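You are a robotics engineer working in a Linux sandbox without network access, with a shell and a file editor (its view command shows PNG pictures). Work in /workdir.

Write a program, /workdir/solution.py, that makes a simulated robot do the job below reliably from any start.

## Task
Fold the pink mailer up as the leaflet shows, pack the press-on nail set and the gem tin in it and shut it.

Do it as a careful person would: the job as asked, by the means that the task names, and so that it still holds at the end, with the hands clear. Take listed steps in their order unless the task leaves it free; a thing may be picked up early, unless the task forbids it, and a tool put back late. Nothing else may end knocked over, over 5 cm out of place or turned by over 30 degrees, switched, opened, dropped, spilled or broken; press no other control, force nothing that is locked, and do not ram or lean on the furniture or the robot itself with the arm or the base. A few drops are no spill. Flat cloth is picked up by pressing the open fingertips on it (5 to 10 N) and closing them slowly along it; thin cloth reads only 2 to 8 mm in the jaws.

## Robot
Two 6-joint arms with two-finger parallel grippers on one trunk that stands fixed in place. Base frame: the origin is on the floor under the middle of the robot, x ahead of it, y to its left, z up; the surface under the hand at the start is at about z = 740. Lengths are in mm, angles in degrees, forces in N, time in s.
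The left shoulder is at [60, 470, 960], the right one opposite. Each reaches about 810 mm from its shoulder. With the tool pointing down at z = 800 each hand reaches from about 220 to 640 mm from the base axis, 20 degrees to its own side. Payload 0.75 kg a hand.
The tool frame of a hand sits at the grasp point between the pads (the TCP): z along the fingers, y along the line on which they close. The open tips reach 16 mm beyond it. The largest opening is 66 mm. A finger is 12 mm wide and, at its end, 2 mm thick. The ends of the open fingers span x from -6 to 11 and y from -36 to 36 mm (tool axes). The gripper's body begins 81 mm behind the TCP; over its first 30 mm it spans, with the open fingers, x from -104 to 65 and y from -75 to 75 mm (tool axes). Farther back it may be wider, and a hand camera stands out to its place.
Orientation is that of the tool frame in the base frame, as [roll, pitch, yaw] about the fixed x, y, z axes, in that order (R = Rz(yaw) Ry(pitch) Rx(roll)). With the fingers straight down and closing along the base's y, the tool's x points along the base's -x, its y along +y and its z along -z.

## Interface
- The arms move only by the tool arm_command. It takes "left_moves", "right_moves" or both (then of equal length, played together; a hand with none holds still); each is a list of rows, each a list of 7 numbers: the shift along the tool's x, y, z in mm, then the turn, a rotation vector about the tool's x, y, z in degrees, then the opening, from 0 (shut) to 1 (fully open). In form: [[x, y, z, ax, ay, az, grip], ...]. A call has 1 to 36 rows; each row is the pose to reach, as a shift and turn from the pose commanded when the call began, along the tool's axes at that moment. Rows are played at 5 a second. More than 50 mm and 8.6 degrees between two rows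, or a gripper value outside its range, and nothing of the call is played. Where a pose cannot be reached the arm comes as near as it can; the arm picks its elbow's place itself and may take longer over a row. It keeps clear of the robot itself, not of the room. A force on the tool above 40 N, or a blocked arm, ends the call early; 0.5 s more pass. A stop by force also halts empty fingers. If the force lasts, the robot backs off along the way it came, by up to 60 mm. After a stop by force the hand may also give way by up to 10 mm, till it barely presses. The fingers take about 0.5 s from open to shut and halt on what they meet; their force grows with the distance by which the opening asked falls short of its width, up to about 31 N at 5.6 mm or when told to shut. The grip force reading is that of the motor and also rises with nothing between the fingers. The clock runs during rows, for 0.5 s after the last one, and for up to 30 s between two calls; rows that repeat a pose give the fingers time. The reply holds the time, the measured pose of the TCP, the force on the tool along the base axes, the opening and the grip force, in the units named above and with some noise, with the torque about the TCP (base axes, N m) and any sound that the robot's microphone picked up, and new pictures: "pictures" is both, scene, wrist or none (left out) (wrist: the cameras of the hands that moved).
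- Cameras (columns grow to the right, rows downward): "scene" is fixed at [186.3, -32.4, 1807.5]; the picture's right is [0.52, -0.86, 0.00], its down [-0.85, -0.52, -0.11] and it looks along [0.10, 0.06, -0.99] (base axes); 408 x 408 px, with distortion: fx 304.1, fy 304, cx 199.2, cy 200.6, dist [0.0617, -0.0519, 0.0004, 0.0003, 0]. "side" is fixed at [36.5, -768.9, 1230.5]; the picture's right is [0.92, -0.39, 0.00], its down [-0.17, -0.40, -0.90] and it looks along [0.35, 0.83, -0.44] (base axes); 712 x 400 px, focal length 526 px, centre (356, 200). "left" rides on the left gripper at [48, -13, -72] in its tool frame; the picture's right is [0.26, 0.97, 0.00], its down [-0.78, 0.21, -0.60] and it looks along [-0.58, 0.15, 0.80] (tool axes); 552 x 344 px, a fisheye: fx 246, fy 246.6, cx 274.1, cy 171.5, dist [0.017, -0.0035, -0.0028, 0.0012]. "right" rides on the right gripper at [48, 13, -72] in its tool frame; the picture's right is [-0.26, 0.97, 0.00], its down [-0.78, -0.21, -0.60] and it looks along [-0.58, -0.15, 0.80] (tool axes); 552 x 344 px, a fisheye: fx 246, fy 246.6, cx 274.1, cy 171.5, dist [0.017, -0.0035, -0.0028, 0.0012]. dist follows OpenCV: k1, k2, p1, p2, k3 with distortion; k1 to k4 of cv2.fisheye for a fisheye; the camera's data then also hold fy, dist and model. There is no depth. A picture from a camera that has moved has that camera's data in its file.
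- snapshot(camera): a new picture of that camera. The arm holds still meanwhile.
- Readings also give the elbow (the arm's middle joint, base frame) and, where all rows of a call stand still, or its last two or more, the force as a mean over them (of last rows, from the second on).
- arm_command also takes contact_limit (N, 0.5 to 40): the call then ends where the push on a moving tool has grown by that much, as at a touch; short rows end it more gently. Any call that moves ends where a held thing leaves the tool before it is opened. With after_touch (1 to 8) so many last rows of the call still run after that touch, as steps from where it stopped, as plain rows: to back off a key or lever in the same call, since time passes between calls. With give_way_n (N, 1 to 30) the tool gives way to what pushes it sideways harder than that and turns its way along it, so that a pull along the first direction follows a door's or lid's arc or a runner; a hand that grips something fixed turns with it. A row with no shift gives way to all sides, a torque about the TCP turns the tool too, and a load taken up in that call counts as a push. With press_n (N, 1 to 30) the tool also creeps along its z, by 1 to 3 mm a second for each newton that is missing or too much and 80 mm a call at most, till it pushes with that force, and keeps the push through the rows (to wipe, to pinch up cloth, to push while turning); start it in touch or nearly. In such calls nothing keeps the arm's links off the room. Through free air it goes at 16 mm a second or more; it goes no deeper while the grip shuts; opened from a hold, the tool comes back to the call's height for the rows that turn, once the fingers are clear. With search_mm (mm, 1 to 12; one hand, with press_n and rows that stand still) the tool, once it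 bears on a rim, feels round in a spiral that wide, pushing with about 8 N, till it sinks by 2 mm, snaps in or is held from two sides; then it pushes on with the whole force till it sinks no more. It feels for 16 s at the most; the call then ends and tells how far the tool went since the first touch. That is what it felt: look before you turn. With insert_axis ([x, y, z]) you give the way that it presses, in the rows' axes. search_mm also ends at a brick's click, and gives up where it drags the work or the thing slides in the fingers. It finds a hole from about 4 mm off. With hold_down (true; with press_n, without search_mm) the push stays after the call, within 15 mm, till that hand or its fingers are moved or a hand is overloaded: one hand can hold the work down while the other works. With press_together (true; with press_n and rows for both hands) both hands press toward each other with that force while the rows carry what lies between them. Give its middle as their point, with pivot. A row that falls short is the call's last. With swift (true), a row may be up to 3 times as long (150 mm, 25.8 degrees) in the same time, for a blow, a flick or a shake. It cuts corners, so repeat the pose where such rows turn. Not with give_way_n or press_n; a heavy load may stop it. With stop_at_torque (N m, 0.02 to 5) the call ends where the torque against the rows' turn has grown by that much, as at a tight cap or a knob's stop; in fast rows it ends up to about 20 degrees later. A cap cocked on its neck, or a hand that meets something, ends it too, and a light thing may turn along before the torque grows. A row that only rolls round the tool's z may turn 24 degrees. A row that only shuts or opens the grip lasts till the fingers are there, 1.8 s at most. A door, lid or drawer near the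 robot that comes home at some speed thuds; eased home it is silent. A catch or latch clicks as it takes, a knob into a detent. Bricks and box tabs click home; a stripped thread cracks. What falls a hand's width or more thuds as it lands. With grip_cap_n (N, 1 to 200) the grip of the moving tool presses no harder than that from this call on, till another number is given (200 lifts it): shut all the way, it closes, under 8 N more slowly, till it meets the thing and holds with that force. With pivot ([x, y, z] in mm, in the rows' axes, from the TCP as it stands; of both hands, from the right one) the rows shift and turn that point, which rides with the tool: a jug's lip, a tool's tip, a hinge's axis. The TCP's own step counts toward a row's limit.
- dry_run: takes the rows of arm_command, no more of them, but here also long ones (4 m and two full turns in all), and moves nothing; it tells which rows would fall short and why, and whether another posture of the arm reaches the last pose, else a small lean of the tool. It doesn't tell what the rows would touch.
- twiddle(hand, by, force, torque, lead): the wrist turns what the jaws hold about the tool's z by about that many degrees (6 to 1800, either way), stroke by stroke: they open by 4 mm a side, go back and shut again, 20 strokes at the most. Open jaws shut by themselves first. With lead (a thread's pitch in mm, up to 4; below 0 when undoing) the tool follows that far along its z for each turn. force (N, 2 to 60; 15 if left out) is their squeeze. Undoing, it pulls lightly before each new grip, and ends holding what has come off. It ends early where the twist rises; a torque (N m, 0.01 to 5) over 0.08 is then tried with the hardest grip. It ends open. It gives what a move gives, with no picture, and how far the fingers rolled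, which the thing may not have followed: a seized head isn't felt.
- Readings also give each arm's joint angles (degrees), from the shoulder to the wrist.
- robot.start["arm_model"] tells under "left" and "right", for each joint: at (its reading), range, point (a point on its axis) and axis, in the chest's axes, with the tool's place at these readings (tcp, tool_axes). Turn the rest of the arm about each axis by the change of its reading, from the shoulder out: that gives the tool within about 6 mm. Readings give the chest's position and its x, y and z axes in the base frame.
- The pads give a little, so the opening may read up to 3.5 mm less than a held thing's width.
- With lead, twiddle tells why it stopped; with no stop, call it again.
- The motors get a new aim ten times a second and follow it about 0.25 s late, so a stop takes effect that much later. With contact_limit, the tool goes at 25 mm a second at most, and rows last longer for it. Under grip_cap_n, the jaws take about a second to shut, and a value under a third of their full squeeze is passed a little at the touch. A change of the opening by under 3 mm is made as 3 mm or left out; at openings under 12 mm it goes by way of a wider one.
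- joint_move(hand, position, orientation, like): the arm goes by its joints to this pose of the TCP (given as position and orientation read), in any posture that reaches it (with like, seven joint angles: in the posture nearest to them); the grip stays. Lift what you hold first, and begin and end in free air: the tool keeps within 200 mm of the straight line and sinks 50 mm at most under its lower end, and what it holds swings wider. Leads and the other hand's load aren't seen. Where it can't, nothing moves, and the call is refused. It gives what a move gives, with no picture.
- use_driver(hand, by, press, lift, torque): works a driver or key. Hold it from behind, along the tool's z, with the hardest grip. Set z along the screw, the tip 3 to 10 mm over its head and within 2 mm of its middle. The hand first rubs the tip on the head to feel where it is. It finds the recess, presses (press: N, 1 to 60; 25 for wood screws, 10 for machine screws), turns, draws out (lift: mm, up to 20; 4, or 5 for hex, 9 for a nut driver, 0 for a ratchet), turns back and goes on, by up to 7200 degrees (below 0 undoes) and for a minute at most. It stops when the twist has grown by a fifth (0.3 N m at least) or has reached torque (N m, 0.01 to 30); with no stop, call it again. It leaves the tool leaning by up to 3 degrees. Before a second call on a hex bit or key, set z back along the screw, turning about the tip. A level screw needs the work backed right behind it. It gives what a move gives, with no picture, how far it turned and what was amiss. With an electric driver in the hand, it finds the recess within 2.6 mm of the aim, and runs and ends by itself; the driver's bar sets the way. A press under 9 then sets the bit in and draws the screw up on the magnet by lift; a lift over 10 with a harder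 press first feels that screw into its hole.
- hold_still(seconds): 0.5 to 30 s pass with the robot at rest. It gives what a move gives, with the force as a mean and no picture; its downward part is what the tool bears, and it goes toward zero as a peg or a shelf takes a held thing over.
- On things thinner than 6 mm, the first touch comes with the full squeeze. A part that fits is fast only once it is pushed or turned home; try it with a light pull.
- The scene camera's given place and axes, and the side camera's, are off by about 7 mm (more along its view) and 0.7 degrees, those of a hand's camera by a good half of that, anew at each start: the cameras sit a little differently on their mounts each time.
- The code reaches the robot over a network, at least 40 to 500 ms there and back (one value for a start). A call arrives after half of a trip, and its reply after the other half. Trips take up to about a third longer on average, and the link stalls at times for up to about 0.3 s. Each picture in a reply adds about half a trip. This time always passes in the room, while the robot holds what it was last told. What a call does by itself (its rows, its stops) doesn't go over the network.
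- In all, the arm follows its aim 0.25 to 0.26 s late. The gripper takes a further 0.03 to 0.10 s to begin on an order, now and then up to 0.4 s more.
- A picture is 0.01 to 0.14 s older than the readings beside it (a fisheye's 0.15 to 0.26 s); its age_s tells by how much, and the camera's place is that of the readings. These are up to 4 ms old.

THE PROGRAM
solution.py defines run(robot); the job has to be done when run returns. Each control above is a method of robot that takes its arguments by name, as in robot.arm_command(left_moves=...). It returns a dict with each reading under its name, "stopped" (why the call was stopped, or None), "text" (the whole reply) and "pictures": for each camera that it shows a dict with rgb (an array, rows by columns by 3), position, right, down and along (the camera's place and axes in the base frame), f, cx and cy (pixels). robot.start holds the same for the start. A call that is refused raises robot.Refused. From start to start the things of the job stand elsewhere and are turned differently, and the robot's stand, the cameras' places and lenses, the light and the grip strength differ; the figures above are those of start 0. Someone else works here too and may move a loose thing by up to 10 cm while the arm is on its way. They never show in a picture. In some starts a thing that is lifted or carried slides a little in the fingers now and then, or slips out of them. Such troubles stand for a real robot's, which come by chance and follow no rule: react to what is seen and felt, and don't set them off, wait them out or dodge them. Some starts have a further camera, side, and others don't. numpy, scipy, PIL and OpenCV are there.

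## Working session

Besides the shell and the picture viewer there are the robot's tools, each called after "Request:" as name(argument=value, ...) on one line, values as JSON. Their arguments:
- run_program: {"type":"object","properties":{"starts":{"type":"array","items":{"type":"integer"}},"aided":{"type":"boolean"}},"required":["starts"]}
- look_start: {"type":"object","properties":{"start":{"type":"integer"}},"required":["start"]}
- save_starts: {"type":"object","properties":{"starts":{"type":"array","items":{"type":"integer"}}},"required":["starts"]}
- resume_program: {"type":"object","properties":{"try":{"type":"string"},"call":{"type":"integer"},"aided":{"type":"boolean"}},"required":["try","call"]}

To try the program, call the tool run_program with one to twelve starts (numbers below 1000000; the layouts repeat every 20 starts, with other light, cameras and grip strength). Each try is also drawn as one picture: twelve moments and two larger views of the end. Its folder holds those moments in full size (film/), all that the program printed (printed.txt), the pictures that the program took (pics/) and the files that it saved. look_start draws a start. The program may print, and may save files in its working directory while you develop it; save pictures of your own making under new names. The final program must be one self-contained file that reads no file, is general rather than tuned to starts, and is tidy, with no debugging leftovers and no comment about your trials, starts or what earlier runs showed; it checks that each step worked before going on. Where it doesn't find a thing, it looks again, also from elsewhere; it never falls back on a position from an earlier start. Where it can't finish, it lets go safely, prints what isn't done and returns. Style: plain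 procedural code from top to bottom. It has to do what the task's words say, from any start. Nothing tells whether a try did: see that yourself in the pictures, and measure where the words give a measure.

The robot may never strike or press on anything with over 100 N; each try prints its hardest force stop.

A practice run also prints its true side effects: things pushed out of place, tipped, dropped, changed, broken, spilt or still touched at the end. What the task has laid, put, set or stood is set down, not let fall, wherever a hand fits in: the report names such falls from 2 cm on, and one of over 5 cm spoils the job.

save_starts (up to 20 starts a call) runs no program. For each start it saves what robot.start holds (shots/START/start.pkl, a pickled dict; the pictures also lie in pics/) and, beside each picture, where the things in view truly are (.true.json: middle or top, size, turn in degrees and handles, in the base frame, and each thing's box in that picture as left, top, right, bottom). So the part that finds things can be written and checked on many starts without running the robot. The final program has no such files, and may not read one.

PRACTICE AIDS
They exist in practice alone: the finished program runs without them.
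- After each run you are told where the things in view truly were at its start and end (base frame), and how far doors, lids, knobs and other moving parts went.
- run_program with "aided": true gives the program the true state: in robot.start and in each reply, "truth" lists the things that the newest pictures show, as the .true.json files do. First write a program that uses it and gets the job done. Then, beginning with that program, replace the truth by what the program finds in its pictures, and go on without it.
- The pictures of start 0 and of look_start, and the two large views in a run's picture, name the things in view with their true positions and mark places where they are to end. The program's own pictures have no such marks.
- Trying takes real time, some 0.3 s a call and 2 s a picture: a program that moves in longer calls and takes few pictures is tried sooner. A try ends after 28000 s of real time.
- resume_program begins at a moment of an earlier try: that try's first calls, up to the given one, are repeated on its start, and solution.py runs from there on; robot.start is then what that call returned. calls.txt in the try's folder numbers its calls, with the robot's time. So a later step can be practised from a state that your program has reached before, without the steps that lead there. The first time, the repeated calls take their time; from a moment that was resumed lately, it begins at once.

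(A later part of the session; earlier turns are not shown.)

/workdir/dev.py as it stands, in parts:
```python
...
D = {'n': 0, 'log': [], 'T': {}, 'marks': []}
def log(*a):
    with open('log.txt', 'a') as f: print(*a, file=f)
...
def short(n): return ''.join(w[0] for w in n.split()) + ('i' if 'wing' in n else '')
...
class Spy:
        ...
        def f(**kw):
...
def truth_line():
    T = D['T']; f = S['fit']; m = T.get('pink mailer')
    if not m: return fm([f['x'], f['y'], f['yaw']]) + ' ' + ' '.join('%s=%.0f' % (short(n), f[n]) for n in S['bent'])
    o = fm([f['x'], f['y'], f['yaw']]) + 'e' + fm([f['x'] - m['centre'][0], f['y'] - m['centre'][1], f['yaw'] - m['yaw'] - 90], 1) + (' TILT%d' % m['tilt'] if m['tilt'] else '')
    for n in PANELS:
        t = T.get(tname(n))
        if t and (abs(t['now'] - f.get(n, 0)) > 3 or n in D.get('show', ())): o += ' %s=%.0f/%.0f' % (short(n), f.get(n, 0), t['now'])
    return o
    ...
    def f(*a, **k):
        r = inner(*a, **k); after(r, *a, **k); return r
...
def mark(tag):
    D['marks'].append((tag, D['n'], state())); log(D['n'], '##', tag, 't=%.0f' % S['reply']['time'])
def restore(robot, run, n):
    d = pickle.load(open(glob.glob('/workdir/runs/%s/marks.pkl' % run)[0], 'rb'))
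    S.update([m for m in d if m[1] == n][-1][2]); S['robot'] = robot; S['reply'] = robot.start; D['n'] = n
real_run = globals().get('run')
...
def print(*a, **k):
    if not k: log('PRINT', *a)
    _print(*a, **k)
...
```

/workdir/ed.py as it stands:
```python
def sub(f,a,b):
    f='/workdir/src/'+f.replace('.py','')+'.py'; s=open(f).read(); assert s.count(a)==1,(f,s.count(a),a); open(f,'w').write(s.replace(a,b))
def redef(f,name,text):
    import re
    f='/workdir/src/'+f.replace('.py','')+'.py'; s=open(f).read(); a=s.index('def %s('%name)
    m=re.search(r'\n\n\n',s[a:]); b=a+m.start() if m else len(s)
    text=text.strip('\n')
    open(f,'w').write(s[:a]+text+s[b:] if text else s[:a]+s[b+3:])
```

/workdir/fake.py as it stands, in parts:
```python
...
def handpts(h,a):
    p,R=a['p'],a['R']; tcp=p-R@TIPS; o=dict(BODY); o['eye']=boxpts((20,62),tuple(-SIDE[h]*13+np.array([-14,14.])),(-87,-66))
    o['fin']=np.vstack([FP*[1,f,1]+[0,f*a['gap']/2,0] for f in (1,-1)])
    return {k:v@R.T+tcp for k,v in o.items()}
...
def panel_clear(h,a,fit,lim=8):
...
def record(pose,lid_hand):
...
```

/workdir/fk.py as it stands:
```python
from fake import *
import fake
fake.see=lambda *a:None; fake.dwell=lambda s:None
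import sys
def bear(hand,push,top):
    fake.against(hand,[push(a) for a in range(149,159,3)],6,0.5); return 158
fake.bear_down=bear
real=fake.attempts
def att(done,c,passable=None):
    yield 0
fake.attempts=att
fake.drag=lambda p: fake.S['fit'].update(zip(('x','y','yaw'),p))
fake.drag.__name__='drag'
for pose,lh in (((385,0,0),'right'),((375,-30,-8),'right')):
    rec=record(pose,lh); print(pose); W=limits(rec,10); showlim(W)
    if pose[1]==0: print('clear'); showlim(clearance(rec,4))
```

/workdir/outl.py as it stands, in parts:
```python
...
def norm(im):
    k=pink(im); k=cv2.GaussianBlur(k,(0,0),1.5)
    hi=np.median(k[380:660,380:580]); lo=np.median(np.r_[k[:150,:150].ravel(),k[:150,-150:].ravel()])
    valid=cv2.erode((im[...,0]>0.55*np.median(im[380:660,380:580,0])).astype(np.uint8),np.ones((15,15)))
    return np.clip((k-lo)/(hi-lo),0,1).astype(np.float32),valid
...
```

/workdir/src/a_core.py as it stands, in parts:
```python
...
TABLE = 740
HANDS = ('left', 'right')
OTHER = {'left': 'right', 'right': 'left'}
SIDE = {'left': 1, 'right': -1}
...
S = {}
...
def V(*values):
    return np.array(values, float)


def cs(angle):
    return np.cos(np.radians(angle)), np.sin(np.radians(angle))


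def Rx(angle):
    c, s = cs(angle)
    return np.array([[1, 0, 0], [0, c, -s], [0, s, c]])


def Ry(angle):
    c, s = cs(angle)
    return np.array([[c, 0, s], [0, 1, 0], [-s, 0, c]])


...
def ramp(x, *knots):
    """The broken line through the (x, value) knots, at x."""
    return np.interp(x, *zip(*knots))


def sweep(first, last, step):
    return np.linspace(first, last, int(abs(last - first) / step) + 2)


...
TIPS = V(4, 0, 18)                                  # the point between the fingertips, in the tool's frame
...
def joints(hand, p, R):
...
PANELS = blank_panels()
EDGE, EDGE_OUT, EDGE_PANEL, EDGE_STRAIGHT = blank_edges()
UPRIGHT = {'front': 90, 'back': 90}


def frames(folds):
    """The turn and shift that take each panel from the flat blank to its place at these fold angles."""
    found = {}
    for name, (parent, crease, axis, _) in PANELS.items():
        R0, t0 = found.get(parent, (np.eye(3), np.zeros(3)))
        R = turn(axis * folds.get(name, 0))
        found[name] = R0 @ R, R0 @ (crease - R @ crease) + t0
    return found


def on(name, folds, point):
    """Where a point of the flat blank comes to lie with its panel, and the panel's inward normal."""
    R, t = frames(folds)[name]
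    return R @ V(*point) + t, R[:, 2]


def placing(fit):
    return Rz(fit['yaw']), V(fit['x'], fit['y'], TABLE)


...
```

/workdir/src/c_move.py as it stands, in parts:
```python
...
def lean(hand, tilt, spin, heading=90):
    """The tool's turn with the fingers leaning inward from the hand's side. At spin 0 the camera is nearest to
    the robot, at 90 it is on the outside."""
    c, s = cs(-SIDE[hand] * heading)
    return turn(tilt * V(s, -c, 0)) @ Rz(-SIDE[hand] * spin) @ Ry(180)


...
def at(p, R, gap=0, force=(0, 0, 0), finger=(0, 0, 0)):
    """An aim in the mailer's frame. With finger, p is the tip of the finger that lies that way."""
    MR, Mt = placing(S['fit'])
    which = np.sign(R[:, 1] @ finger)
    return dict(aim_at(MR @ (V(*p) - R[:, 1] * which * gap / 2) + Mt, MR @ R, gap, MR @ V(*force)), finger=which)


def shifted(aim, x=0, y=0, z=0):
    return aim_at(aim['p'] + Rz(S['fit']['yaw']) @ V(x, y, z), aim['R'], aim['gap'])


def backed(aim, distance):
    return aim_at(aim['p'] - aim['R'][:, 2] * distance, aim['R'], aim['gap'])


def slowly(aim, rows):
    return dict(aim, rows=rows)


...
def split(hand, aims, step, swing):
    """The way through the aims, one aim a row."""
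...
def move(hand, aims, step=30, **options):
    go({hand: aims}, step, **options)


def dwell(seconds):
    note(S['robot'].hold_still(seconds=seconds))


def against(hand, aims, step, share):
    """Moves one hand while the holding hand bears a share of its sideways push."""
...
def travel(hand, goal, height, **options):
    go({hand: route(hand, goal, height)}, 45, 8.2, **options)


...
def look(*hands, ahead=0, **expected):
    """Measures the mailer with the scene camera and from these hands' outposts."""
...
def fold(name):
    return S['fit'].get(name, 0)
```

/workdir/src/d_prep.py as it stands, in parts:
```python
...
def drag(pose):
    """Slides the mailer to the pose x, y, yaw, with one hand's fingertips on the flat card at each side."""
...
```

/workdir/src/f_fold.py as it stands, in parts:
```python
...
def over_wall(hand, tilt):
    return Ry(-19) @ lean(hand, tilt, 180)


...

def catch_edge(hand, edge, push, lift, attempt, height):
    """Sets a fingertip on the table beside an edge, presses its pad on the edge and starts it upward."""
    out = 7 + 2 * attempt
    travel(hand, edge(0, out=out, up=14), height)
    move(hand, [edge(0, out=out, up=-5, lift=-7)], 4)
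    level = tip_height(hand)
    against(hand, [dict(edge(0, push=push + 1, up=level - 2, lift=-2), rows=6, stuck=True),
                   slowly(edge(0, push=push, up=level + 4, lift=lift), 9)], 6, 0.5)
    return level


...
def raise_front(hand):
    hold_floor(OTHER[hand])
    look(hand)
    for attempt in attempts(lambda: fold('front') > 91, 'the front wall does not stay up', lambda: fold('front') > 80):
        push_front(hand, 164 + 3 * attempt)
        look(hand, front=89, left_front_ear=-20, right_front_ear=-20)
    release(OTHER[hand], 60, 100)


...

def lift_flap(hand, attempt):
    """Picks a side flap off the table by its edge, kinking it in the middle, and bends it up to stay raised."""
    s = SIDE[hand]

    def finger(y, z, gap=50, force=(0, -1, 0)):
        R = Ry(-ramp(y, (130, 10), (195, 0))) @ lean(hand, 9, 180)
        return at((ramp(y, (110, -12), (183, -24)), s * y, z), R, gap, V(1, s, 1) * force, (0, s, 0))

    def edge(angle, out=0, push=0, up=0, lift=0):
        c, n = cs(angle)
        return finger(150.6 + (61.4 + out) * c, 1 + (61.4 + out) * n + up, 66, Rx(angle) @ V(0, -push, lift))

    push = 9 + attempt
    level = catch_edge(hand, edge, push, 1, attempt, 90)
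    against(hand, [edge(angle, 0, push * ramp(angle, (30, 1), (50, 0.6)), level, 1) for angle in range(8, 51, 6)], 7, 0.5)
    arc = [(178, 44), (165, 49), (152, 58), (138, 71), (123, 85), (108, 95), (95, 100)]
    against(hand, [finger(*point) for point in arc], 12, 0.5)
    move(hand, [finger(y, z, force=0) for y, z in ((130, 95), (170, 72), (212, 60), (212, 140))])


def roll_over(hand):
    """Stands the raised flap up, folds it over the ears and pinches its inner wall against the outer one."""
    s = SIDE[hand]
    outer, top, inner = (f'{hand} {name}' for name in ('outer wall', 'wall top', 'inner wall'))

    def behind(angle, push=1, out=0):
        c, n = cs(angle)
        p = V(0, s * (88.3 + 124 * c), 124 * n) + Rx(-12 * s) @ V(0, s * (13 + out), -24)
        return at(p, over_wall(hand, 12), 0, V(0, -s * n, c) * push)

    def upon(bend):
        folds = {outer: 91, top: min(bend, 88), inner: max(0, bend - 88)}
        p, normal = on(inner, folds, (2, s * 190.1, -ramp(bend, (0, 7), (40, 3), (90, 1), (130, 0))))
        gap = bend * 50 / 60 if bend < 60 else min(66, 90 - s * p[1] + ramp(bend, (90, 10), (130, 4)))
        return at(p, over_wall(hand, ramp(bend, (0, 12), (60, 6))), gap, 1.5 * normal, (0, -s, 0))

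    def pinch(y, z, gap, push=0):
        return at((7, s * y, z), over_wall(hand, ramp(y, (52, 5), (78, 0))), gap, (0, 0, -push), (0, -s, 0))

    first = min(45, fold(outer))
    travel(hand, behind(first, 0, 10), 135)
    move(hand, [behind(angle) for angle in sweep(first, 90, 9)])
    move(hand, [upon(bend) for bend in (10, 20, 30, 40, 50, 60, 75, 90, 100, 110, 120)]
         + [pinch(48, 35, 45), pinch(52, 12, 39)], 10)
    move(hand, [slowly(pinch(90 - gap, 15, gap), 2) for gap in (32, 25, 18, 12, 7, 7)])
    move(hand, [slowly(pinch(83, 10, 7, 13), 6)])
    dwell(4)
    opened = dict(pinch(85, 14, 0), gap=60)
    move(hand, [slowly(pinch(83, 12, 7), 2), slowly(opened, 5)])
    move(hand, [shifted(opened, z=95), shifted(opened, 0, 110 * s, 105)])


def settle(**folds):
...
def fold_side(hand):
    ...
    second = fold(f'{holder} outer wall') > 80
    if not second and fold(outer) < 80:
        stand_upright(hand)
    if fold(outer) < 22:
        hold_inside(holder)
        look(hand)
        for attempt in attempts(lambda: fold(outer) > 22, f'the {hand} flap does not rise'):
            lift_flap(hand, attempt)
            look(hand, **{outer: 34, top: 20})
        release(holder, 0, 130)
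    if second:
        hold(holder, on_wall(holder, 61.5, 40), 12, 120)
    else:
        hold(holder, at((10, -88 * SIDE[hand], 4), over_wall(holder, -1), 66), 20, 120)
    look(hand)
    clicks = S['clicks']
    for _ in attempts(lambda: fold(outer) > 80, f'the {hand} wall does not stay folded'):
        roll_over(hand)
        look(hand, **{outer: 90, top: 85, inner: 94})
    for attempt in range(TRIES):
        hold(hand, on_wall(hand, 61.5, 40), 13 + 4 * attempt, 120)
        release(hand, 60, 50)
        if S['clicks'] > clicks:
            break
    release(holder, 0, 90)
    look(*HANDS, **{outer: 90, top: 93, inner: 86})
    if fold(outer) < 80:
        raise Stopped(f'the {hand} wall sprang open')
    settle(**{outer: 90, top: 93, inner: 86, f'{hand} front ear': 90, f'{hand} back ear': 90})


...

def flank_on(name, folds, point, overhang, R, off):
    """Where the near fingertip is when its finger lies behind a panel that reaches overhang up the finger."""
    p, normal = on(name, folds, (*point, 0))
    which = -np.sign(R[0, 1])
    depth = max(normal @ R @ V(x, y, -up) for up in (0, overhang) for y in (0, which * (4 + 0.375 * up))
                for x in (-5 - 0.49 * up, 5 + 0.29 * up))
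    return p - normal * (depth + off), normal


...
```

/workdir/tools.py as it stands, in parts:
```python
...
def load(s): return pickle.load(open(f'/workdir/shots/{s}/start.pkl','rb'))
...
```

```bash
cd /workdir && cat fake.py; ./lg 079_start2
```

```text
"""runs the sequence on an ideal robot and records every aim"""
import glob, copy, numpy as np
from scipy.spatial import cKDTree
np.set_printoptions(precision=1, suppress=True, linewidth=200)
exec(''.join(open(f).read() for f in sorted(glob.glob('/workdir/src/*.py'))))
def boxpts(x,y,z,d=7):
    g=[np.linspace(a,b,max(2,int((b-a)/d)+1)) for a,b in (x,y,z)]
    P=np.stack(np.meshgrid(*g,indexing='ij'),-1).reshape(-1,3)
    return P[(np.isin(P[:,0],x))|(np.isin(P[:,1],y))|(np.isin(P[:,2],z))]
def fingerpts():
    o=[]
    for z in np.r_[np.arange(18,-10,-4),np.arange(-12,-72,-6)]:
        x0=np.interp(-z,[-18,45,72],[-1,-32,-30]); x1=np.interp(-z,[-18,45,72],[9,27,22]); t=np.interp(-z,[-18,30,50,72],[4,22,27,30])
        Q=boxpts((x0,x1),(0,t),(z,z+1e-3),6); o.append(Q[(Q[:,0]==x0)|(Q[:,0]==x1)|(Q[:,1]==0)|(Q[:,1]==t)])
    return np.unique(np.vstack(o).round(1),axis=0)
FP=fingerpts()
BODY={'rail':boxpts((-30,20),(-77,77),(-96,-70)),'d405':boxpts((-104,-30),(-21,21),(-125,-86)),'motor':boxpts((-30,30),(-25,25),(-200,-96),12)}
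def handpts(h,a):
    p,R=a['p'],a['R']; tcp=p-R@TIPS; o=dict(BODY); o['eye']=boxpts((20,62),tuple(-SIDE[h]*13+np.array([-14,14.])),(-87,-66))
    o['fin']=np.vstack([FP*[1,f,1]+[0,f*a['gap']/2,0] for f in (1,-1)])
    return {k:v@R.T+tcp for k,v in o.items()}
def polyd(P,poly):
    a=np.array(poly,float); b=np.roll(a,-1,0); e=b-a; w=P[:,None]-a[None]
    t=np.clip((w*e).sum(-1)/(e*e).sum(-1),0,1); d=np.linalg.norm(w-t[...,None]*e,axis=-1).min(1)
    c=((a[:,1]>P[:,None,1])!=(b[:,1]>P[:,None,1]))&(P[:,None,0]<a[:,0]+(P[:,None,1]-a[:,1])*e[:,0]/np.where(e[:,1]==0,1e-9,e[:,1]))
    return np.where(c.sum(1)%2==1,0,d)
def panel_clear(h,a,fit,lim=8):
    MR,Mt=placing(fit); out={}; F=frames(fit)
    for k,P in handpts(h,a).items():
        Q=(P-Mt)@MR
        for n in PANELS:
            R,t=F[n]; L=(Q-t)@R-[0,0,1.5]; m=abs(L[:,2])<lim+2
            if m.any():
                d=np.hypot(polyd(L[m,:2],PANELS[n][3]),np.maximum(abs(L[m,2])-1.5,0)).min()
                if d<lim: out[k+'/'+n]=d
    return out
REC=[]
import inspect
def command(hand, aim, real=command):
    return real(hand,aim)
def go(plans, step=30, swing=7, carrying=False, **options):
    names=[f.function for f in inspect.stack(0)[1:] if f.filename=='<string>' and f.function[0]!='<' and f.function not in('move','persist','run','against')][::-1]
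    ways = {hand: split(hand, plans.get(hand, [slowly(S['aim'][hand], 1)]), step, swing) for hand in HANDS}
    for i in range(max(map(len, ways.values()))):
        aims={h:w[min(i,len(w)-1)] for h,w in ways.items()}
        cmd={h:command(h,aims[h]) for h in HANDS}
        REC.append(dict(tag='.'.join(names),step=S['step'],aims=aims,cmd=cmd,fit={k:v for k,v in S['fit'].items() if isinstance(k,str)},moving=list(plans),free=step==45))
    if 'release' in names and 'fold_side' in names and S.get('tab'): S['clicks']+=1; S['tab']=0
def take(c): return None
def measure(views,expected):
    S['fit'].update(expected)
    if any('inner' in k for k in expected) and list(expected.values())[1]==88: S['tab']=1
    return True
def tip_height(hand): return max(1,S['aim'][hand]['p'][2]-TABLE)
def anchor(hand): pass
def holds(h,i): return True
def find_item(view,item,near,within,top=0): return V(*near[:2]),0
def spot(item): stand_aside(); return (V(320,-340),0) if item=='nail set' else (V(320,320),0)
def record(pose,lid_hand):
    REC.clear(); S.clear()
    S.update(robot=None,clicks=0,bent=[],packed={},adrift=set(),told={},drag={h:np.zeros(6) for h in HANDS},reply={'left_opening':66,'right_opening':66},fit=dict(zip(('x','y','yaw'),pose)))
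    S['fit'].update({k:0 for k in itertools.product(('scene',*HANDS),range(18))})
    S['aim']={h:aside(h) for h in HANDS}; S['joints']={h:joints_for(h,S['aim'][h]) for h in HANDS}; S['lid hand']=lid_hand
    g=globals(); g['begin']=lambda r:None
    def lay_out(): pass
    def persist(step,*a): S['step']=step.__name__+''.join(' '+str(x)[0] for x in a); step(*a)
    g['lay_out']=lay_out; g['persist']=persist; g['print']=lambda *a:None
    class Rb: Refused=KeyboardInterrupt
    run(Rb); del g['print']
    return list(REC)
def margins(r,h):
    p,R,gap=r['cmd'][h]; q=joints(h,p,R); w=np.linalg.norm(p-R[:,2]*199.75-shoulder(h))
    P=np.vstack(list(handpts(h,dict(p=p+R@TIPS,R=R,gap=gap)).values()))
    return {'q2':(70-q[1])*4,'reach':595-w,'roll':(175-abs(q[5]))*3,'q4':(175-abs(q[3]))*3,'q5':min(q[4]-5,126-q[4])*3,'q3':(178-q[2])*3,'stand':np.hypot(np.maximum(P[:,0]-179,0),np.maximum(P[:,2]-837,0)).min()}
def limits(rec,lim=12):
    W={}
    for r in rec:
        for h in r['moving']:
            for k,v in margins(r,h).items():
                key=(r['step'],h[0],k)
                if v<lim and v<W.get(key,(99,))[0]: W[key]=(v,r['tag'].split('.',1)[-1])
    return W
def showlim(W):
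    for k,v in W.items(): print('  ',*k,'%.0f'%v[0],v[1])
def clearance(rec,lim=6):
    W={}
    def put(k,v,r):
        if v<W.get(k,(1e9,))[0]: W[k]=(v,r['tag'].split('.',1)[-1])
    for r in rec:
        H={h:handpts(h,r['aims'][h]) for h in HANDS}; P={h:np.vstack(list(H[h].values())) for h in HANDS}
        d=cKDTree(P['left'][::2]).query(P['right'][::2],distance_upper_bound=30)[0].min()
        if d<14: put((r['step'],'hands'),d,r)
        for h in r['moving']:
            if r['free']:
                for k,v in panel_clear(h,r['aims'][h],r['fit'],lim).items(): put((r['step'],h[0],k),v,r)
            Q=P[h]; m=(abs(Q[:,1])>255)&(Q[:,0]<450)
            if m.any() and Q[m,2].min()-TABLE<24 and 'pack' not in r['step']: put((r['step'],h[0],'item'),Q[m,2].min()-TABLE-17,r)
            z=min(v[:,2].min() for k,v in H[h].items() if k!='fin')-TABLE
            if z<14: put((r['step'],h[0],'table'),z,r)
    return W
== 079_start2
0 ## lay_out  t=0
26 cal (308 -18 11)e(1.3 1.0 -0.7)
29 item s nail (297 -291 748) e(3.1 2.8)a-1
31 item s gem  (262 343 748) e(5.3 3.9)
35 see slr (308 -18 11)e(0.9 0.9 -0.7) d0.01
42 see slr (363 22 -4)e(1.5 0.4 -0.0) d0.01
49 see slr (369 32 -9)e(1.1 0.5 -0.6) d0.01
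89 cal (369 32 -9)e(1.3 0.5 -0.6)
89 ## start_creases right t=220
94 see sl (369 31 -9)e(1.1 0.4 -0.6) d0.01
105 see sl (368 31 -9)e(1.5 0.7 -0.7) f=-1/1 b=1/4 l=0/-4 d0.01
111 see sl (373 30 -8)e(4.8 -0.7 -0.4) TILT10 f=9/1 b=-0/10 d0.03
122 see sl (370 32 -9)e(1.7 1.0 -0.3) f=-0/1 b=1/4 l=0/-4 d0.01
128 see sl (374 31 -9)e(3.9 -0.3 0.1) TILT10 f=9/1 b=-0/10 d0.03
139 see sl (371 32 -10)e(1.8 0.6 -0.6) f=-0/1 b=1/4 l=0/-4 d0.01
145 see sl (375 31 -9)e(4.0 -0.2 -0.0) TILT10 f=9/1 b=-0/10 d0.03
156 see sl (371 31 -9)e(1.2 0.2 -0.4) f=-0/1 b=1/4 l=0/-4 d0.01
PRINT The job is not finished: the back crease does not bend.
```

```bash
cd /workdir && cp -r src src_bak_079 && cat > e1.py <<'EOF'
from ed import *
sub('a_core',"UPRIGHT = {'front': 90, 'back': 90}\n","""FOLD = {name: re.sub('wall top|inner wall', 'hem', name) for name in PANELS}    # a hem's two creases bend alike
UPRIGHT = {'front': 90, 'back': 90}
""")
sub('a_core',"folds.get(name, 0))\n        found","folds.get(FOLD[name], 0))\n        found")
redef('f_fold','lift_flap','''
def lift_flap(hand, attempt):
    """Picks a side flap off the table by its edge, gets a fingertip under it and bends it up to stay raised."""
    s = SIDE[hand]

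    def finger(y, z, tilt, gap, force):
        R = Ry(-ramp(y, (130, 10), (195, 0))) @ lean(hand, tilt, 180)
        return at((ramp(y, (110, -12), (183, -24)), s * y, z), R, gap, V(1, s, 1) * force, (0, s, 0))

    def edge(angle, out=0, push=0, up=0, lift=0):
        c, n = cs(angle)
        return finger(150.6 + (61.4 + out) * c, 1 + (61.4 + out) * n + up, ramp(angle, (14, 9), (38, 45)), 66,
                      Rx(angle) @ V(0, -push, lift))

    def under(angle, push=0):
        c, n = cs(angle)
        return finger(88.3 + 97 * c, 1.5 + 97 * n, ramp(angle, (50, 45), (90, 35)), ramp(angle, (50, 66), (90, 45)),
                      push * V(0, -n, c))

    push = 9 + attempt
    level = catch_edge(hand, edge, push, 1, attempt, 90)
    against(hand, [edge(angle, 0, push * ramp(angle, (26, 1), (38, 0.6)), level, 1) for angle in range(8, 39, 6)], 7, 0.5)
    against(hand, [under(angle, 1) for angle in sweep(21, 92, 9)], 12, 0.5)
    move(hand, [under(75), under(55), under(38), backed(under(38), 90)])
''')
redef('f_fold','roll_over','''
def roll_over(hand):
    """Stands the raised flap up, folds it over the ears and pinches its inner wall against the outer one."""
    s, outer, hem = SIDE[hand], hand + ' outer wall', hand + ' hem'

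    def astride(angle, bend, off=0):
        """One fingertip behind the outer wall. The other strokes the inner wall away from its crease, which
        shares the bend out between the hem's two creases."""
        folds = {outer: angle, hem: bend}
        along, height = ramp(bend, (35, 26), (90, 46)), ramp(bend, (45, 38), (60, 31), (75, 21), (90, 13))
        near = on(hand + ' inner wall', folds, (ramp(bend, (45, 0), (80, 7)), s * (154.1 + along), -off))[0]
        far = on(outer, folds, (0, s * (88.3 + height), -ramp(bend, (45, 5), (70, 0))))[0]
        down = near[2] - far[2]
        out = max(s * (far[1] - near[1]), 0.78 * down)
        force = 0, -s * ramp(bend, (15, 1.5), (30, 4), (45, 3), (60, 0)), -ramp(bend, (15, 0), (45, 4), (75, 5))
        return at(near, over_wall(hand, np.degrees(np.arctan2(down, out))), min(66, np.hypot(down, out)),
                  V(*force) * (off == 0), (0, -s, 0))

    def pinch(z, gap, push=0):
        return at((7, s * 85.5, z), over_wall(hand, 0), gap, (0, 0, -push))

    first, bend = np.clip(fold(outer) - 4, 26, 60), np.clip(fold(hem), 15, 55)
    start = astride(first, bend, 8)
    travel(hand, backed(start, 50), 135)
    move(hand, [start] + [astride(angle, bend) for angle in sweep(first, 90, 9)], 15)
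    move(hand, [astride(90, angle) for angle in sweep(bend, 88, 4)], 6)
    move(hand, [slowly(pinch(14, 7, 5), 2), slowly(pinch(10, 7, 13), 5)])
    dwell(4)
    opened = pinch(14, 60)
    move(hand, [slowly(pinch(12, 7), 2), slowly(opened, 5)])
    move(hand, [shifted(opened, z=95), shifted(opened, 0, 110 * s, 105)])
''')
s=open('src/f_fold.py').read()
s=s.replace("""    outer, top, inner = (f'{hand} {name}' for name in ('outer wall', 'wall top', 'inner wall'))
    second =""","""    outer, hem = hand + ' outer wall', hand + ' hem'
    second =""")
s=s.replace("{outer: 34, top: 20}","{outer: 34, hem: 14}").replace("outer: 90, top: 85, inner: 94","outer: 90, hem: 90").replace("outer: 90, top: 93, inner: 86","outer: 90, hem: 90")
s=s.replace("""    look(hand)
    clicks = S['clicks']""","""    look(hand, **{outer: fold(outer), hem: fold(hem)})
    clicks = S['clicks']""")
open('src/f_fold.py','w').write(s)
d=open('dev.py').read()
d=d.replace("abs(t['now'] - f.get(n, 0)) > 3 or n in D.get('show', ())): o += ' %s=%.0f/%.0f' % (short(n), f.get(n, 0), t['now'])","abs(t['now'] - f.get(FOLD[n], 0)) > 3 or FOLD[n] in D.get('show', ())): o += ' %s=%.0f/%.0f' % (short(n), f.get(FOLD[n], 0), t['now'])")
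open('dev.py','w').write(d)
EOF
python3 e1.py && grep -n "top\b" src/f_fold.py | sed -n 1,5p; time python3 fk.py
```

```text
43:    """Both fingers laid across the top of the side wall."""
110:def bear_down(hand, push, top):
111:    """Goes on bending a wall that lies far over, as far as top or a safe force, and lets the crease set."""
112:    for angle in range(149, top + 1, 3):
120:def push_front(hand, top):
(385, 0, 0)
   start_creases r r q2 -37 get_behind_lid
   start_creases r r reach -6 get_behind_lid
   raise_back r r q2 -31 get_behind_lid
   raise_back r r reach -4 get_behind_lid
   fold_side l l roll 8 lift_flap
   fold_side r r roll 8 lift_flap
clear
   fold_ears l r eye/tuck 1 hold_inside.hold_card.hold.travel
   fold_ears l l table 9 fold_ears
   fold_ears r r table 13 fold_ears
   fold_side l l item 1 roll_over
   fold_side r r item 1 roll_over
   fold_wing r l fin/left wing 0 hold.travel
(375, -30, -8)
   raise_front l l stand 7 push_front.travel
   fold_side l l roll 8 lift_flap
   fold_side r r roll 8 lift_flap
real	0m15.764s
user	0m15.516s
sys	0m0.131s
```

```bash
cd /workdir && python3 - <<'EOF'
from ed import *
sub('f_fold',"out = max(s * (far[1] - near[1]), 0.78 * down)","out = max(s * (far[1] - near[1]), down * ramp(angle, (26, 1.05), (55, 0.78)))")
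EOF
cat > fk2.py <<'EOF'
from fake import *
import fake,sys
fake.see=lambda *a:None; fake.dwell=lambda s:None
def bear(hand,push,top):
    fake.against(hand,[push(a) for a in range(149,159,3)],6,0.5); return 158
fake.bear_down=bear
def att(done,c,passable=None):
    yield 0
fake.attempts=att
fake.drag=lambda p: fake.S['fit'].update(zip(('x','y','yaw'),p))
fake.drag.__name__='drag'
rec=record((390,0,0),'right')
for i,r in enumerate([r for r in rec if r['step']==sys.argv[1] and any(t in r['tag'] for t in sys.argv[2].split(','))]):
    h=sys.argv[3]; a=r['aims'][h]
    if i%int(sys.argv[4]): continue
    MR,Mt=placing(r['fit']); q=joints(h,a['p']-a['R']@TIPS,a['R']); tips=[MR.T@(a['p']+a['R'][:,1]*f*a['gap']/2-Mt) for f in (1,-1)]
    low=min(v[:,2].min() for k,v in handpts(h,a).items() if k!='fin')-TABLE
    print(r['tag'][-22:],q.round(),*[t.round() for t in tips],'g%.0f low%.0f'%(a['gap'],low),{k:round(v) for k,v in panel_clear(h,a,dict(r['fit'],front=90,back=90,lid=0),5).items() if 'wall' not in k and 'floor' not in k})
EOF
python3 fk2.py 'fold_side l' lift_flap,roll_over left 3 | cut -c1-200
```

```text
flap.catch_edge.travel [ 28.  12. 110.  17.  53. -71.] [ 33. 240. 135.] [-33. 240. 135.] g66 low201 {}
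flap.catch_edge.travel [ 30.  12. 110.  15.  52. -85.] [ 27. 224. 129.] [-36. 242. 125.] g66 low193 {}
flap.catch_edge.travel [  33.   14.  110.   13.   50. -106.] [ 14. 201. 119.] [-36. 243. 110.] g66 low184 {}
flap.catch_edge.travel [  35.   15.  110.   12.   49. -120.] [  3. 187. 112.] [-33. 242. 101.] g66 low178 {}
flap.catch_edge.travel [  36.   16.  111.   11.   48. -131.] [ -7. 179. 106.] [-30. 239.  95.] g66 low173 {}
flap.catch_edge.travel [  37.   17.  111.   10.   48. -141.] [-17. 171.  99.] [-27. 236.  89.] g66 low168 {}
flap.catch_edge.travel [  40.   19.  108.    9.   48. -146.] [-24. 154.  95.] [-24. 219.  85.] g66 low165 {}
e.lift_flap.catch_edge [  40.   28.  111.   12.   36. -150.] [-24. 154.  22.] [-24. 219.  11.] g66 low91 {}
e.lift_flap.catch_edge [  40.   30.  111.   12.   34. -150.] [-24. 154.  10.] [-24. 219.  -0.] g66 low80 {}
e.lift_flap.catch_edge [  40.   30.  110.   12.   34. -150.] [-24. 151.   8.] [-24. 217.  -3.] g66 low77 {}
e.lift_flap.catch_edge [  40.   30.  110.   12.   35. -149.] [-24. 148.  10.] [-24. 213.  -1.] g66 low80 {}
e.lift_flap.catch_edge [  40.   30.  110.   12.   35. -149.] [-24. 147.  12.] [-24. 212.   1.] g66 low82 {}
e.lift_flap.catch_edge [  40.   30.  110.   12.   35. -149.] [-24. 147.  14.] [-24. 212.   3.] g66 low84 {}
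e.lift_flap.catch_edge [  40.   29.  110.   12.   36. -149.] [-24. 147.  16.] [-24. 212.   5.] g66 low86 {}
fold_side.lift_flap [  41.   28.  109.   11.   38. -148.] [-24. 145.  27.] [-24. 210.  17.] g66 low97 {}
fold_side.lift_flap [  35.   24.  116.   37.   32. -175.] [-24. 146.  51.] [-24. 207.  26.] g66 low91 {}
fold_side.lift_flap [ 29.  23. 122.  65.  35. 154.] [-24. 149.  73.] [-24. 203.  35.] g66 low80 {}
fold_side.lift_flap [ 27.  24. 124.  82.  39. 136.] [-25. 142.  85.] [-24. 189.  38.] g66 low68 {}
fold_side.lift_flap [ 30.  22. 124.  83.  37. 137.] [-25. 126.  96.] [-22. 172.  50.] g66 low79 {}
fold_side.lift_flap [ 32.  20. 123.  82.  35. 140.] [-25. 112. 114.] [-20. 159.  68.] g66 low95 {}
fold_side.lift_flap [ 35.  18. 121.  78.  31. 146.] [-23.  96. 125.] [-17. 142.  82.] g63 low110 {}
fold_side.lift_flap [ 39.  18. 117.  68.  27. 158.] [-20.  79. 128.] [-14. 122.  92.] g56 low122 {}
fold_side.lift_flap [ 43.  20. 112.  54.  25. 175.] [-17.  61. 126.] [-12. 100.  98.] g49 low130 {}
fold_side.lift_flap [ 41.  19. 115.  62.  26. 164.] [-18.  72. 128.] [-13. 113.  95.] g53 low126 {}
fold_side.lift_flap [ 31.  21. 123.  82.  36. 139.] [-25. 118. 108.] [-21. 165.  61.] g66 low89 {}
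fold_side.lift_flap [ 24.  10. 127.  70.  42. 147.] [-29. 166. 155.] [-25. 212. 109.] g66 low137 {}
_side.roll_over.travel [ 28.  12. 110.  17.  53. -71.] [ 33. 240. 135.] [-33. 240. 135.] g66 low201 {}
_side.roll_over.travel [ 27.  12. 110.  20.  53. -61.] [ 31. 246. 132.] [-32. 231. 138.] g65 low198 {}
_side.roll_over.travel [ 25.  12. 111.  24.  52. -50.] [ 28. 252. 129.] [-29. 223. 141.] g65 low197 {}
_side.roll_over.travel [ 24.  12. 111.  28.  52. -39.] [ 22. 257. 126.] [-24. 217. 144.] g64 low190 {}
_side.roll_over.travel [ 23.  12. 112.  31.  51. -28.] [ 16. 259. 123.] [-18. 211. 147.] g63 low182 {}
_side.roll_over.travel [ 22.  12. 113.  35.  51. -18.] [  8. 261. 121.] [-11. 208. 149.] g63 low176 {}
_side.roll_over.travel [ 21.  12. 115.  38.  50.  -7.] [ -0. 260. 119.] [ -3. 206. 151.] g62 low172 {}
_side.roll_over.travel [ 20.  12. 116.  42.  50.   4.] [ -9. 258. 119.] [  4. 206. 151.] g62 low165 {}
_side.roll_over.travel [ 19.  11. 118.  45.  49.  16.] [-16. 253. 120.] [ 11. 208. 150.] g61 low160 {}
_side.roll_over.travel [ 18.  11. 119.  49.  48.  27.] [-23. 248. 121.] [ 17. 212. 149.] g60 low158 {}
_side.roll_over.travel [ 18.  11. 121.  53.  47.  38.] [-28. 241. 124.] [ 22. 216. 146.] g60 low155 {}
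_side.roll_over.travel [ 18.  10. 123.  57.  46.  49.] [-31. 234. 128.] [ 25. 221. 142.] g59 low145 {}
_side.roll_over.travel [ 17.  10. 124.  60.  44.  61.] [-33. 226. 132.] [ 25. 226. 138.] g58 low140 {}
_side.roll_over.travel [ 17.  10. 126.  64.  43.  72.] [-32. 219. 137.] [ 24. 231. 133.] g58 low136 {}
_side.roll_over.travel [ 18.   9. 128.  68.  42.  84.] [-30. 213. 141.] [ 21. 235. 129.] g57 low133 {}
_side.roll_over.travel [ 18.   8. 130.  72.  40.  95.] [-26. 207. 146.] [ 16. 238. 124.] g57 low134 {}
_side.roll_over.travel [ 19.   8. 131.  77.  38. 107.] [-20. 203. 150.] [ 10. 240. 120.] g56 low138 {}
_side.roll_over.travel [ 19.   7. 133.  81.  37. 119.] [-14. 201. 153.] [  3. 240. 117.] g55 low133 {}
_side.roll_over.travel [ 20.  13. 134.  92.  36. 111.] [-12. 201. 120.] [  1. 240.  84.] g55 low99 {}
fold_side.roll_over [ 22.  24. 132. 106.  36.  96.] [ -6. 183.  70.] [  7. 222.  34.] g55 low49 {}
fold_side.roll_over [ 26.  28. 128. 111.  35.  95.] [  0. 158.  58.] [ 14. 202.  17.] g61 low34 {}
fold_side.roll_over [ 27.  29. 125. 111.  41.  96.] [  0. 127.  82.] [ 17. 168.  33.] g66 low41 {}
fold_side.roll_over [ 33.  29. 121. 113.  37. 101.] [ 0. 88. 91.] [ 17. 129.  42.] g66 low49 {}
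fold_side.roll_over [ 36.  31. 119. 114.  35. 101.] [ 0. 71. 88.] [ 16. 110.  42.] g62 low48 {}
fold_side.roll_over [ 37.  32. 117. 116.  34. 101.] [ 0. 63. 80.] [13. 95. 42.] g52 low44 {}
fold_side.roll_over [ 43.  29. 114.  96.  16. 126.] [ 0. 56. 70.] [10. 95. 41.] g50 low65 {}
fold_side.roll_over [  48.   30.  108.   23.   11. -158.] [ 2. 51. 56.] [ 8. 93. 37.] g47 low78 {}
fold_side.roll_over [  52.   33.  102.  -10.   21. -122.] [ 4. 53. 41.] [ 8. 91. 30.] g40 low83 {}
fold_side.roll_over [  54.   36.   96.  -19.   31. -112.] [ 6. 62. 26.] [ 8. 90. 22.] g29 low83 {}
fold_side.roll_over [  56.   40.   90.  -24.   42. -107.] [ 7. 77. 16.] [ 7. 90. 16.] g13 low79 {'fin/front': 5, 'fin/left front ear': 2, 'fin/left back ear': 2}
fold_side.roll_over [  56.   40.   91.  -24.   41. -107.] [ 7. 82. 13.] [ 7. 89. 13.] g7 low76 {'fin/front': 3, 'fin/left front ear': 0, 'fin/left back ear': 0}
fold_side.roll_over [  56.   40.   91.  -24.   41. -107.] [ 7. 82. 11.] [ 7. 89. 11.] g7 low74 {'fin/front': 2, 'fin/left front ear': 0, 'fin/left back ear': 0}
fold_side.roll_over [  56.   40.   91.  -24.   41. -107.] [ 7. 82. 12.] [ 7. 89. 12.] g7 low75 {'fin/front': 2, 'fin/left front ear': 0, 'fin/left back ear': 0}
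fold_side.roll_over [  56.   40.   91.  -24.   41. -107.] [ 7. 66. 13.] [  7. 105.  13.] g39 low76 {'fin/front': 3}
fold_side.roll_over [  56.   37.   91.  -23.   44. -109.] [ 7. 56. 38.] [  7. 116.  38.] g60 low101 {}
fold_side.roll_over [  56.   29.   88.  -20.   53. -114.] [  7.  56. 109.] [  7. 116. 109.] g60 low172 {}
fold_side.roll_over [  49.   18.  105.  -20.   46. -118.] [  7. 138. 116.] [  7. 198. 116.] g60 low180 {}
```

```bash
cd /workdir && cat > e1.py <<'EOF'
from ed import *
sub('f_fold',"R = Ry(-ramp(y, (130, 10), (195, 0))) @ lean(hand, tilt, 180)\n        return at((ramp(y, (110, -12), (183, -24)), s * y, z), R, gap, V(1, s, 1) * force, (0, s, 0))",
 "return at((-15, s * y, z), lean(hand, tilt, 0), gap, V(1, s, 1) * force, (0, s, 0))")
redef('f_fold','flank_on','')
sub('f_fold','def catch_edge(','''def flank_on(name, folds, point, overhang, R, off, finger=(-1, 0, 0)):
    """Where a fingertip is when its finger lies behind a panel that reaches overhang up the finger."""
    p, normal = on(name, folds, (*point, 0))
    which = np.sign(R[:, 1] @ finger)
    depth = max(normal @ R @ V(x, y, -up) for up in (0, overhang) for y in (0, which * (4 + 0.375 * up))
                for x in (-5 - 0.49 * up, 5 + 0.29 * up))
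    return p - normal * (depth + off), normal


def catch_edge(''')
redef('f_fold','roll_over','''
def roll_over(hand):
    """Stands the raised flap up, folds it over the ears and pinches its inner wall against the outer one."""
    s, outer, hem = SIDE[hand], hand + ' outer wall', hand + ' hem'

    def astride(angle, bend, off=0):
        """One finger behind the outer wall. The other strokes the inner wall away from its crease, which shares
        the bend out between the hem's two creases."""
        folds, inward = {outer: angle, hem: bend}, (0, -s, 0)
        along, R = ramp(bend, (35, 27), (90, 46)), over_wall(hand, ramp(bend, (55, 12), (85, 0)))
        p = flank_on(hand + ' inner wall', folds, (ramp(bend, (45, 2), (80, 7)), s * (154.1 + along)),
                     (58 - along) * (bend < 45), R, off, inward)[0]
        gap = 90 + 62 * cs(angle)[0] + ramp(bend, (55, 30), (68, 2), (80, 0)) - s * p[1]
        force = 0, -s * ramp(bend, (15, 1.5), (30, 4), (45, 3), (60, 0)), -ramp(bend, (15, 0), (45, 4), (75, 5))
        return at(p, R, np.clip(gap, 0, 66), V(*force) * (off == 0), inward)

    def pinch(z, gap, push=0):
        return at((7, s * 85.5, z), over_wall(hand, 0), gap, (0, 0, -push))

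    first, bend = np.clip(fold(outer) - 3, 15, 60), np.clip(fold(hem), 10, 55)
    start = astride(first, bend, 10)
    travel(hand, start, 135)
    move(hand, [astride(angle, bend + 5) for angle in sweep(first, 90, 9)], 15)
    move(hand, [astride(90, angle) for angle in sweep(bend + 5, 88, 3)], 6)
    move(hand, [slowly(pinch(14, 7, 5), 2), slowly(pinch(10, 7, 13), 5)])
    dwell(4)
    opened = pinch(14, 60)
    move(hand, [slowly(pinch(12, 7), 2), slowly(opened, 5)])
    move(hand, [shifted(opened, z=95), shifted(opened, 0, 110 * s, 105)])
''')
EOF
python3 e1.py; python3 fk2.py 'fold_side l' lift_flap,roll_over left 3 | grep -v travel| cut -c1-200; python3 fk.py | grep -E 'fold_side|^\(|clear'
```

```text
e.lift_flap.catch_edge [ 38.  31. 107.  12.  37.  29.] [-15. 219.   4.] [-15. 154.  14.] g66 low84 {}
e.lift_flap.catch_edge [ 38.  32. 107.  12.  36.  29.] [-15. 218.  -3.] [-15. 153.   7.] g66 low77 {}
e.lift_flap.catch_edge [ 39.  32. 107.  12.  36.  29.] [-15. 214.  -1.] [-15. 149.   9.] g66 low79 {}
e.lift_flap.catch_edge [ 39.  32. 106.  12.  37.  30.] [-15. 212.   1.] [-15. 147.  11.] g66 low81 {}
e.lift_flap.catch_edge [ 39.  31. 106.  12.  37.  30.] [-15. 212.   3.] [-15. 147.  13.] g66 low83 {}
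e.lift_flap.catch_edge [ 39.  31. 106.  12.  37.  30.] [-15. 212.   5.] [-15. 147.  15.] g66 low85 {}
fold_side.lift_flap [ 39.  30. 106.  11.  38.  30.] [-15. 211.  11.] [-15. 146.  21.] g66 low91 {}
fold_side.lift_flap [ 35.  27. 111.  26.  35.  15.] [-15. 208.  23.] [-15. 146.  44.] g66 low93 {}
fold_side.lift_flap [ 29.  24. 117.  54.  34. -15.] [-15. 204.  32.] [-15. 148.  66.] g66 low84 {}
fold_side.lift_flap [ 24.  25. 121.  76.  42. -40.] [-15. 199.  40.] [-15. 152.  87.] g66 low71 {}
fold_side.lift_flap [ 27.  26. 119.  77.  40. -37.] [-15. 176.  43.] [-15. 129.  90.] g66 low74 {}
fold_side.lift_flap [ 29.  23. 117.  73.  40. -31.] [-15. 164.  62.] [-15. 117. 109.] g66 low93 {}
fold_side.lift_flap [ 31.  22. 115.  69.  40. -24.] [-15. 148.  78.] [-15. 102. 123.] g64 low110 {}
fold_side.lift_flap [ 35.  22. 111.  61.  38. -12.] [-15. 129.  90.] [-15.  85. 128.] g58 low124 {}
fold_side.lift_flap [ 38.  23. 106.  52.  38.  -1.] [-15. 107.  96.] [-15.  67. 128.] g51 low134 {}
fold_side.lift_flap [ 41.  25. 101.  45.  38.   9.] [-15.  85.  98.] [-15.  48. 124.] g45 low139 {}
fold_side.lift_flap [ 29.  24. 117.  74.  40. -31.] [-15. 165.  61.] [-15. 118. 108.] g66 low92 {}
fold_side.lift_flap [ 19.  11. 121.  61.  50. -23.] [-15. 228. 125.] [-15. 182. 172.] g66 low156 {}
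fold_side.roll_over [  45.   20.  117.  -12.   21. -127.] [  2. 168.  61.] [  2. 171.  60.] g4 low116 {}
fold_side.roll_over [  47.   20.  111.  -12.   27. -125.] [  2. 129.  85.] [  4. 154.  80.] g25 low137 {}
fold_side.roll_over [  51.   23.  105.  -13.   31. -122.] [ 2. 87. 93.] [  5. 128.  84.] g42 low144 {}
fold_side.roll_over [  52.   25.  102.  -13.   32. -120.] [ 2. 71. 90.] [  5. 119.  80.] g49 low140 {}
fold_side.roll_over [  52.   26.  101.  -14.   31. -120.] [ 2. 63. 83.] [  6. 119.  72.] g57 low133 {}
fold_side.roll_over [  52.   28.  101.  -14.   31. -119.] [ 2. 57. 75.] [  6. 119.  62.] g63 low124 {}
fold_side.roll_over [  53.   30.  100.  -15.   30. -118.] [ 2. 52. 65.] [  7. 116.  52.] g66 low114 {}
fold_side.roll_over [  53.   31.  100.  -16.   29. -117.] [ 4. 50. 54.] [  8. 114.  41.] g66 low104 {}
fold_side.roll_over [  54.   35.   95.  -19.   34. -113.] [ 5. 52. 41.] [ 7. 98. 35.] g47 low98 {}
fold_side.roll_over [  55.   37.   92.  -21.   38. -110.] [ 6. 58. 30.] [ 7. 91. 27.] g33 low90 {}
fold_side.roll_over [  56.   39.   90.  -23.   41. -108.] [ 7. 68. 20.] [ 7. 90. 20.] g22 low83 {}
fold_side.roll_over [  56.   40.   91.  -24.   41. -107.] [ 7. 79. 15.] [ 7. 90. 15.] g10 low78 {'fin/front': 5, 'fin/left front ear': 0, 'fin/left back ear': 0}
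fold_side.roll_over [  56.   40.   91.  -24.   41. -107.] [ 7. 82. 12.] [ 7. 89. 12.] g7 low76 {'fin/front': 3, 'fin/left front ear': 0, 'fin/left back ear': 0}
fold_side.roll_over [  56.   40.   91.  -24.   41. -107.] [ 7. 82. 10.] [ 7. 89. 10.] g7 low73 {'fin/front': 2, 'fin/left front ear': 0, 'fin/left back ear': 0}
fold_side.roll_over [  56.   40.   91.  -24.   41. -107.] [ 7. 77. 12.] [ 7. 94. 12.] g18 low76 {'fin/front': 3, 'fin/left front ear': 2, 'fin/left back ear': 2}
fold_side.roll_over [  56.   40.   91.  -24.   41. -107.] [ 7. 61. 14.] [  7. 110.  14.] g49 low77 {'fin/front': 4}
fold_side.roll_over [  56.   34.   90.  -22.   47. -111.] [ 7. 56. 62.] [  7. 116.  62.] g60 low125 {}
fold_side.roll_over [  54.   25.   94.  -20.   50. -115.] [  7.  83. 112.] [  7. 143. 112.] g60 low175 {}
fold_side.roll_over [  46.   15.  110.  -20.   43. -121.] [  7. 166. 119.] [  7. 226. 119.] g60 low182 {}
(385, 0, 0)
clear
   fold_side l hands 13 roll_over
(375, -30, -8)
```

```bash
cd /workdir && cat >> dev.py <<'EOF'
def carry_on(robot, *options):
    best = []
    for run_, n in options:
        t = [float(l.split('t=')[-1]) for l in open('/workdir/runs/%s/log.txt' % run_) if l.startswith('%d ##' % n)][-1]
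        m = [m for m in pickle.load(open('/workdir/runs/%s/marks.pkl' % run_, 'rb')) if m[1] == n][-1]
        best.append((abs(t - robot.start['time']) + sum(np.linalg.norm(m[2]['told'][h][0] - robot.start[h + '_position']) for h in HANDS), run_, n, m[0]))
    _, run_, n, tag = min(best); restore(robot, run_, n); log('resume', run_, n)
    g = globals(); g['begin'] = lambda r: None; inner = g['persist']; D['skip'] = tag
    def skipping(step, *a):
        name = step.__name__ + ' ' + ' '.join(map(str, a))
        if D['skip'] and name != D['skip']: return
        D['skip'] = None
        if name.strip() == D.get('until'): mark(name); raise KeyboardInterrupt
        inner(step, *a)
    g['persist'] = skipping
    try: real_run(robot)
    except KeyboardInterrupt: pass
def watched(*names, cams=()):
    for name in names:
        def f(hand, *a, inner=globals()[name], **k):
            D['watch'] = (1, *[hand if c == 'own' else OTHER[hand] if c == 'other' else c for c in cams])
            try: return inner(hand, *a, **k)
            finally: D['watch'] = None
        globals()[name] = f
EOF
cat > x2.py <<'EOF'
def main(robot):
    watched('lift_flap','roll_over',cams=('own','other'))
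    D['until']='pack nail set'
    carry_on(robot,('079_start0',244),('079_start13',252),('079_start7',249),('079_start18',271),('079_start9',301))
EOF
./mk x2.py; grep -n "## fold_side left" runs/079_start*/log.txt
```

```text
runs/079_start0/log.txt:36:244 ## fold_side left t=672
runs/079_start13/log.txt:40:252 ## fold_side left t=682
runs/079_start18/log.txt:37:271 ## fold_side left t=862
runs/079_start7/log.txt:38:249 ## fold_side left t=666
runs/079_start9/log.txt:45:301 ## fold_side left t=872
```

Request:
resume_program(try="079_start0", call=244, aided=true)

```text
start 0: the program ran to its end; ended at 1206 s after 397 calls; force stops 3, the hardest at 40 N; side effects: none; picture: runs/080_start0/film.png
truly, at the start (base frame, mm): pink mailer middle [415.0, 143.0, 741.0], turned -91.0 degrees; press-on nail set middle [307.0, -295.0, 748.0], turned -49.0 degrees; pink mailer inside top [419.0, 143.0, 743.0], turned -91.0 degrees; gem tin middle [323.0, 345.0, 748.0], turned -101.0 degrees; pink mailer left inner wall middle [417.0, 326.0, 741.0], turned to -0.0 degrees (shut 90.0, open 0.0); pink mailer left wall top middle [417.0, 294.0, 741.0], turned to -0.0 degrees (shut 90.0, open 0.0); pink mailer left outer wall middle [416.0, 261.0, 741.0], turned to -0.0 degrees (shut 90.0, open 0.0); pink mailer left front ear middle [337.0, 251.0, 741.0], turned to -0.0 degrees (shut 90.0, open 0.0); pink mailer left back ear middle [496.0, 249.0, 741.0], turned to 0.0 degrees (shut 90.0, open 0.0); pink mailer front wall middle [334.0, 144.0, 741.0], turned to 0.0 degrees (shut 90.0, open 0.0); pink mailer right front ear middle [333.0, 37.0, 741.0], turned to -0.0 degrees (shut 90.0, open 0.0); pink mailer left lid wing middle [577.0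, 239.0, 741.0], turned to 0.0 degrees (shut 90.0, open 0.0); pink mailer back wall middle [496.0, 142.0, 741.0], turned to -0.0 degrees (shut 90.0, open 0.0); pink mailer right inner wall middle [412.0, -40.0, 741.0], turned to -0.0 degrees (shut 90.0, open 0.0); pink mailer right wall top middle [412.0, -8.0, 741.0], turned to -0.0 degrees (shut 90.0, open 0.0); pink mailer right outer wall middle [413.0, 25.0, 741.0], turned to -0.0 degrees (shut 90.0, open 0.0)
truly, at the end (base frame, mm): pink mailer middle [448.0, 73.0, 742.0], turned -95.0 degrees; press-on nail set middle [307.0, -321.0, 748.0], turned -49.0 degrees; pink mailer inside top [452.0, 73.0, 743.0], turned -95.0 degrees; gem tin middle [323.0, 345.0, 748.0], turned -101.0 degrees; pink mailer left lid wing middle [508.0, 167.0, 851.0], turned to 1.4 degrees (shut 90.0, open 0.0); pink mailer left wall top middle [454.0, 158.0, 800.0], turned to 94.9 degrees (shut 90.0, open 0.0); pink mailer left front ear middle [426.0, 161.0, 770.0], turned to 89.5 degrees (shut 90.0, open 0.0); pink mailer left outer wall middle [455.0, 162.0, 771.0], turned to 89.5 degrees (shut 90.0, open 0.0); pink mailer left inner wall middle [454.0, 155.0, 771.0], turned to 84.4 degrees (shut 90.0, open 0.0); pink mailer left back ear middle [483.0, 156.0, 770.0], turned to 89.5 degrees (shut 90.0, open 0.0); purple towel middle [618.0, 564.0, 763.0], its own corners [[540.0, 628.0, 743.0], [612.0, 511.0, 742.0], [729.0, 507.0, 743.0], [584.0, 646.0, 751.0]], 25% lying open; pink mailer tuck flap middle [502.0, 69.0, 926.0], turned to 0.8 degrees (shut 90.0, open 0.0); pink mailer lid middle [500.0, 69.0, 850.0], turned to -0.7 degrees (shut 90.0, open 0.0); pink mailer front wall middle [396.0, 78.0, 771.0], turned to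 90.2 degrees (shut 90.0, open 0.0); pink mailer back wall middle [499.0, 69.0, 771.0], turned to 89.6 degrees (shut 90.0, open 0.0); pink mailer right wall top middle [438.0, -52.0, 791.0], turned to 11.1 degrees (shut 90.0, open 0.0)
truly, parts that move: pink mailer left inner wall turns from 90 (shut) to 0 (open) degrees: -0 at the start, -0 to 110.2 on the way, 84.4 at the end; pink mailer left wall top turns from 90 (shut) to 0 (open) degrees: -0 at the start, -0 to 95 on the way, 94.9 at the end; pink mailer left outer wall turns from 90 (shut) to 0 (open) degrees: -0 at the start, -0 to 90.5 on the way, 89.5 at the end; pink mailer left front ear turns from 90 (shut) to 0 (open) degrees: -0 at the start, -58.6 to 172 on the way, 89.5 at the end; pink mailer left back ear turns from 90 (shut) to 0 (open) degrees: 0 at the start, -68.6 to 172 on the way, 89.5 at the end; pink mailer front wall turns from 90 (shut) to 0 (open) degrees: 0 at the start, 0 to 154.9 on the way, 90.2 at the end; pink mailer right front ear turns from 90 (shut) to 0 (open) degrees: -0 at the start, -58.6 to 172 on the way, 100.1 at the end; pink mailer left lid wing turns from 90 (shut) to 0 (open) degrees: 0 at the start, 0 to 1.7 on the way, 1.4 at the end
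The job is not finished: the right wall does not stay folded.
```

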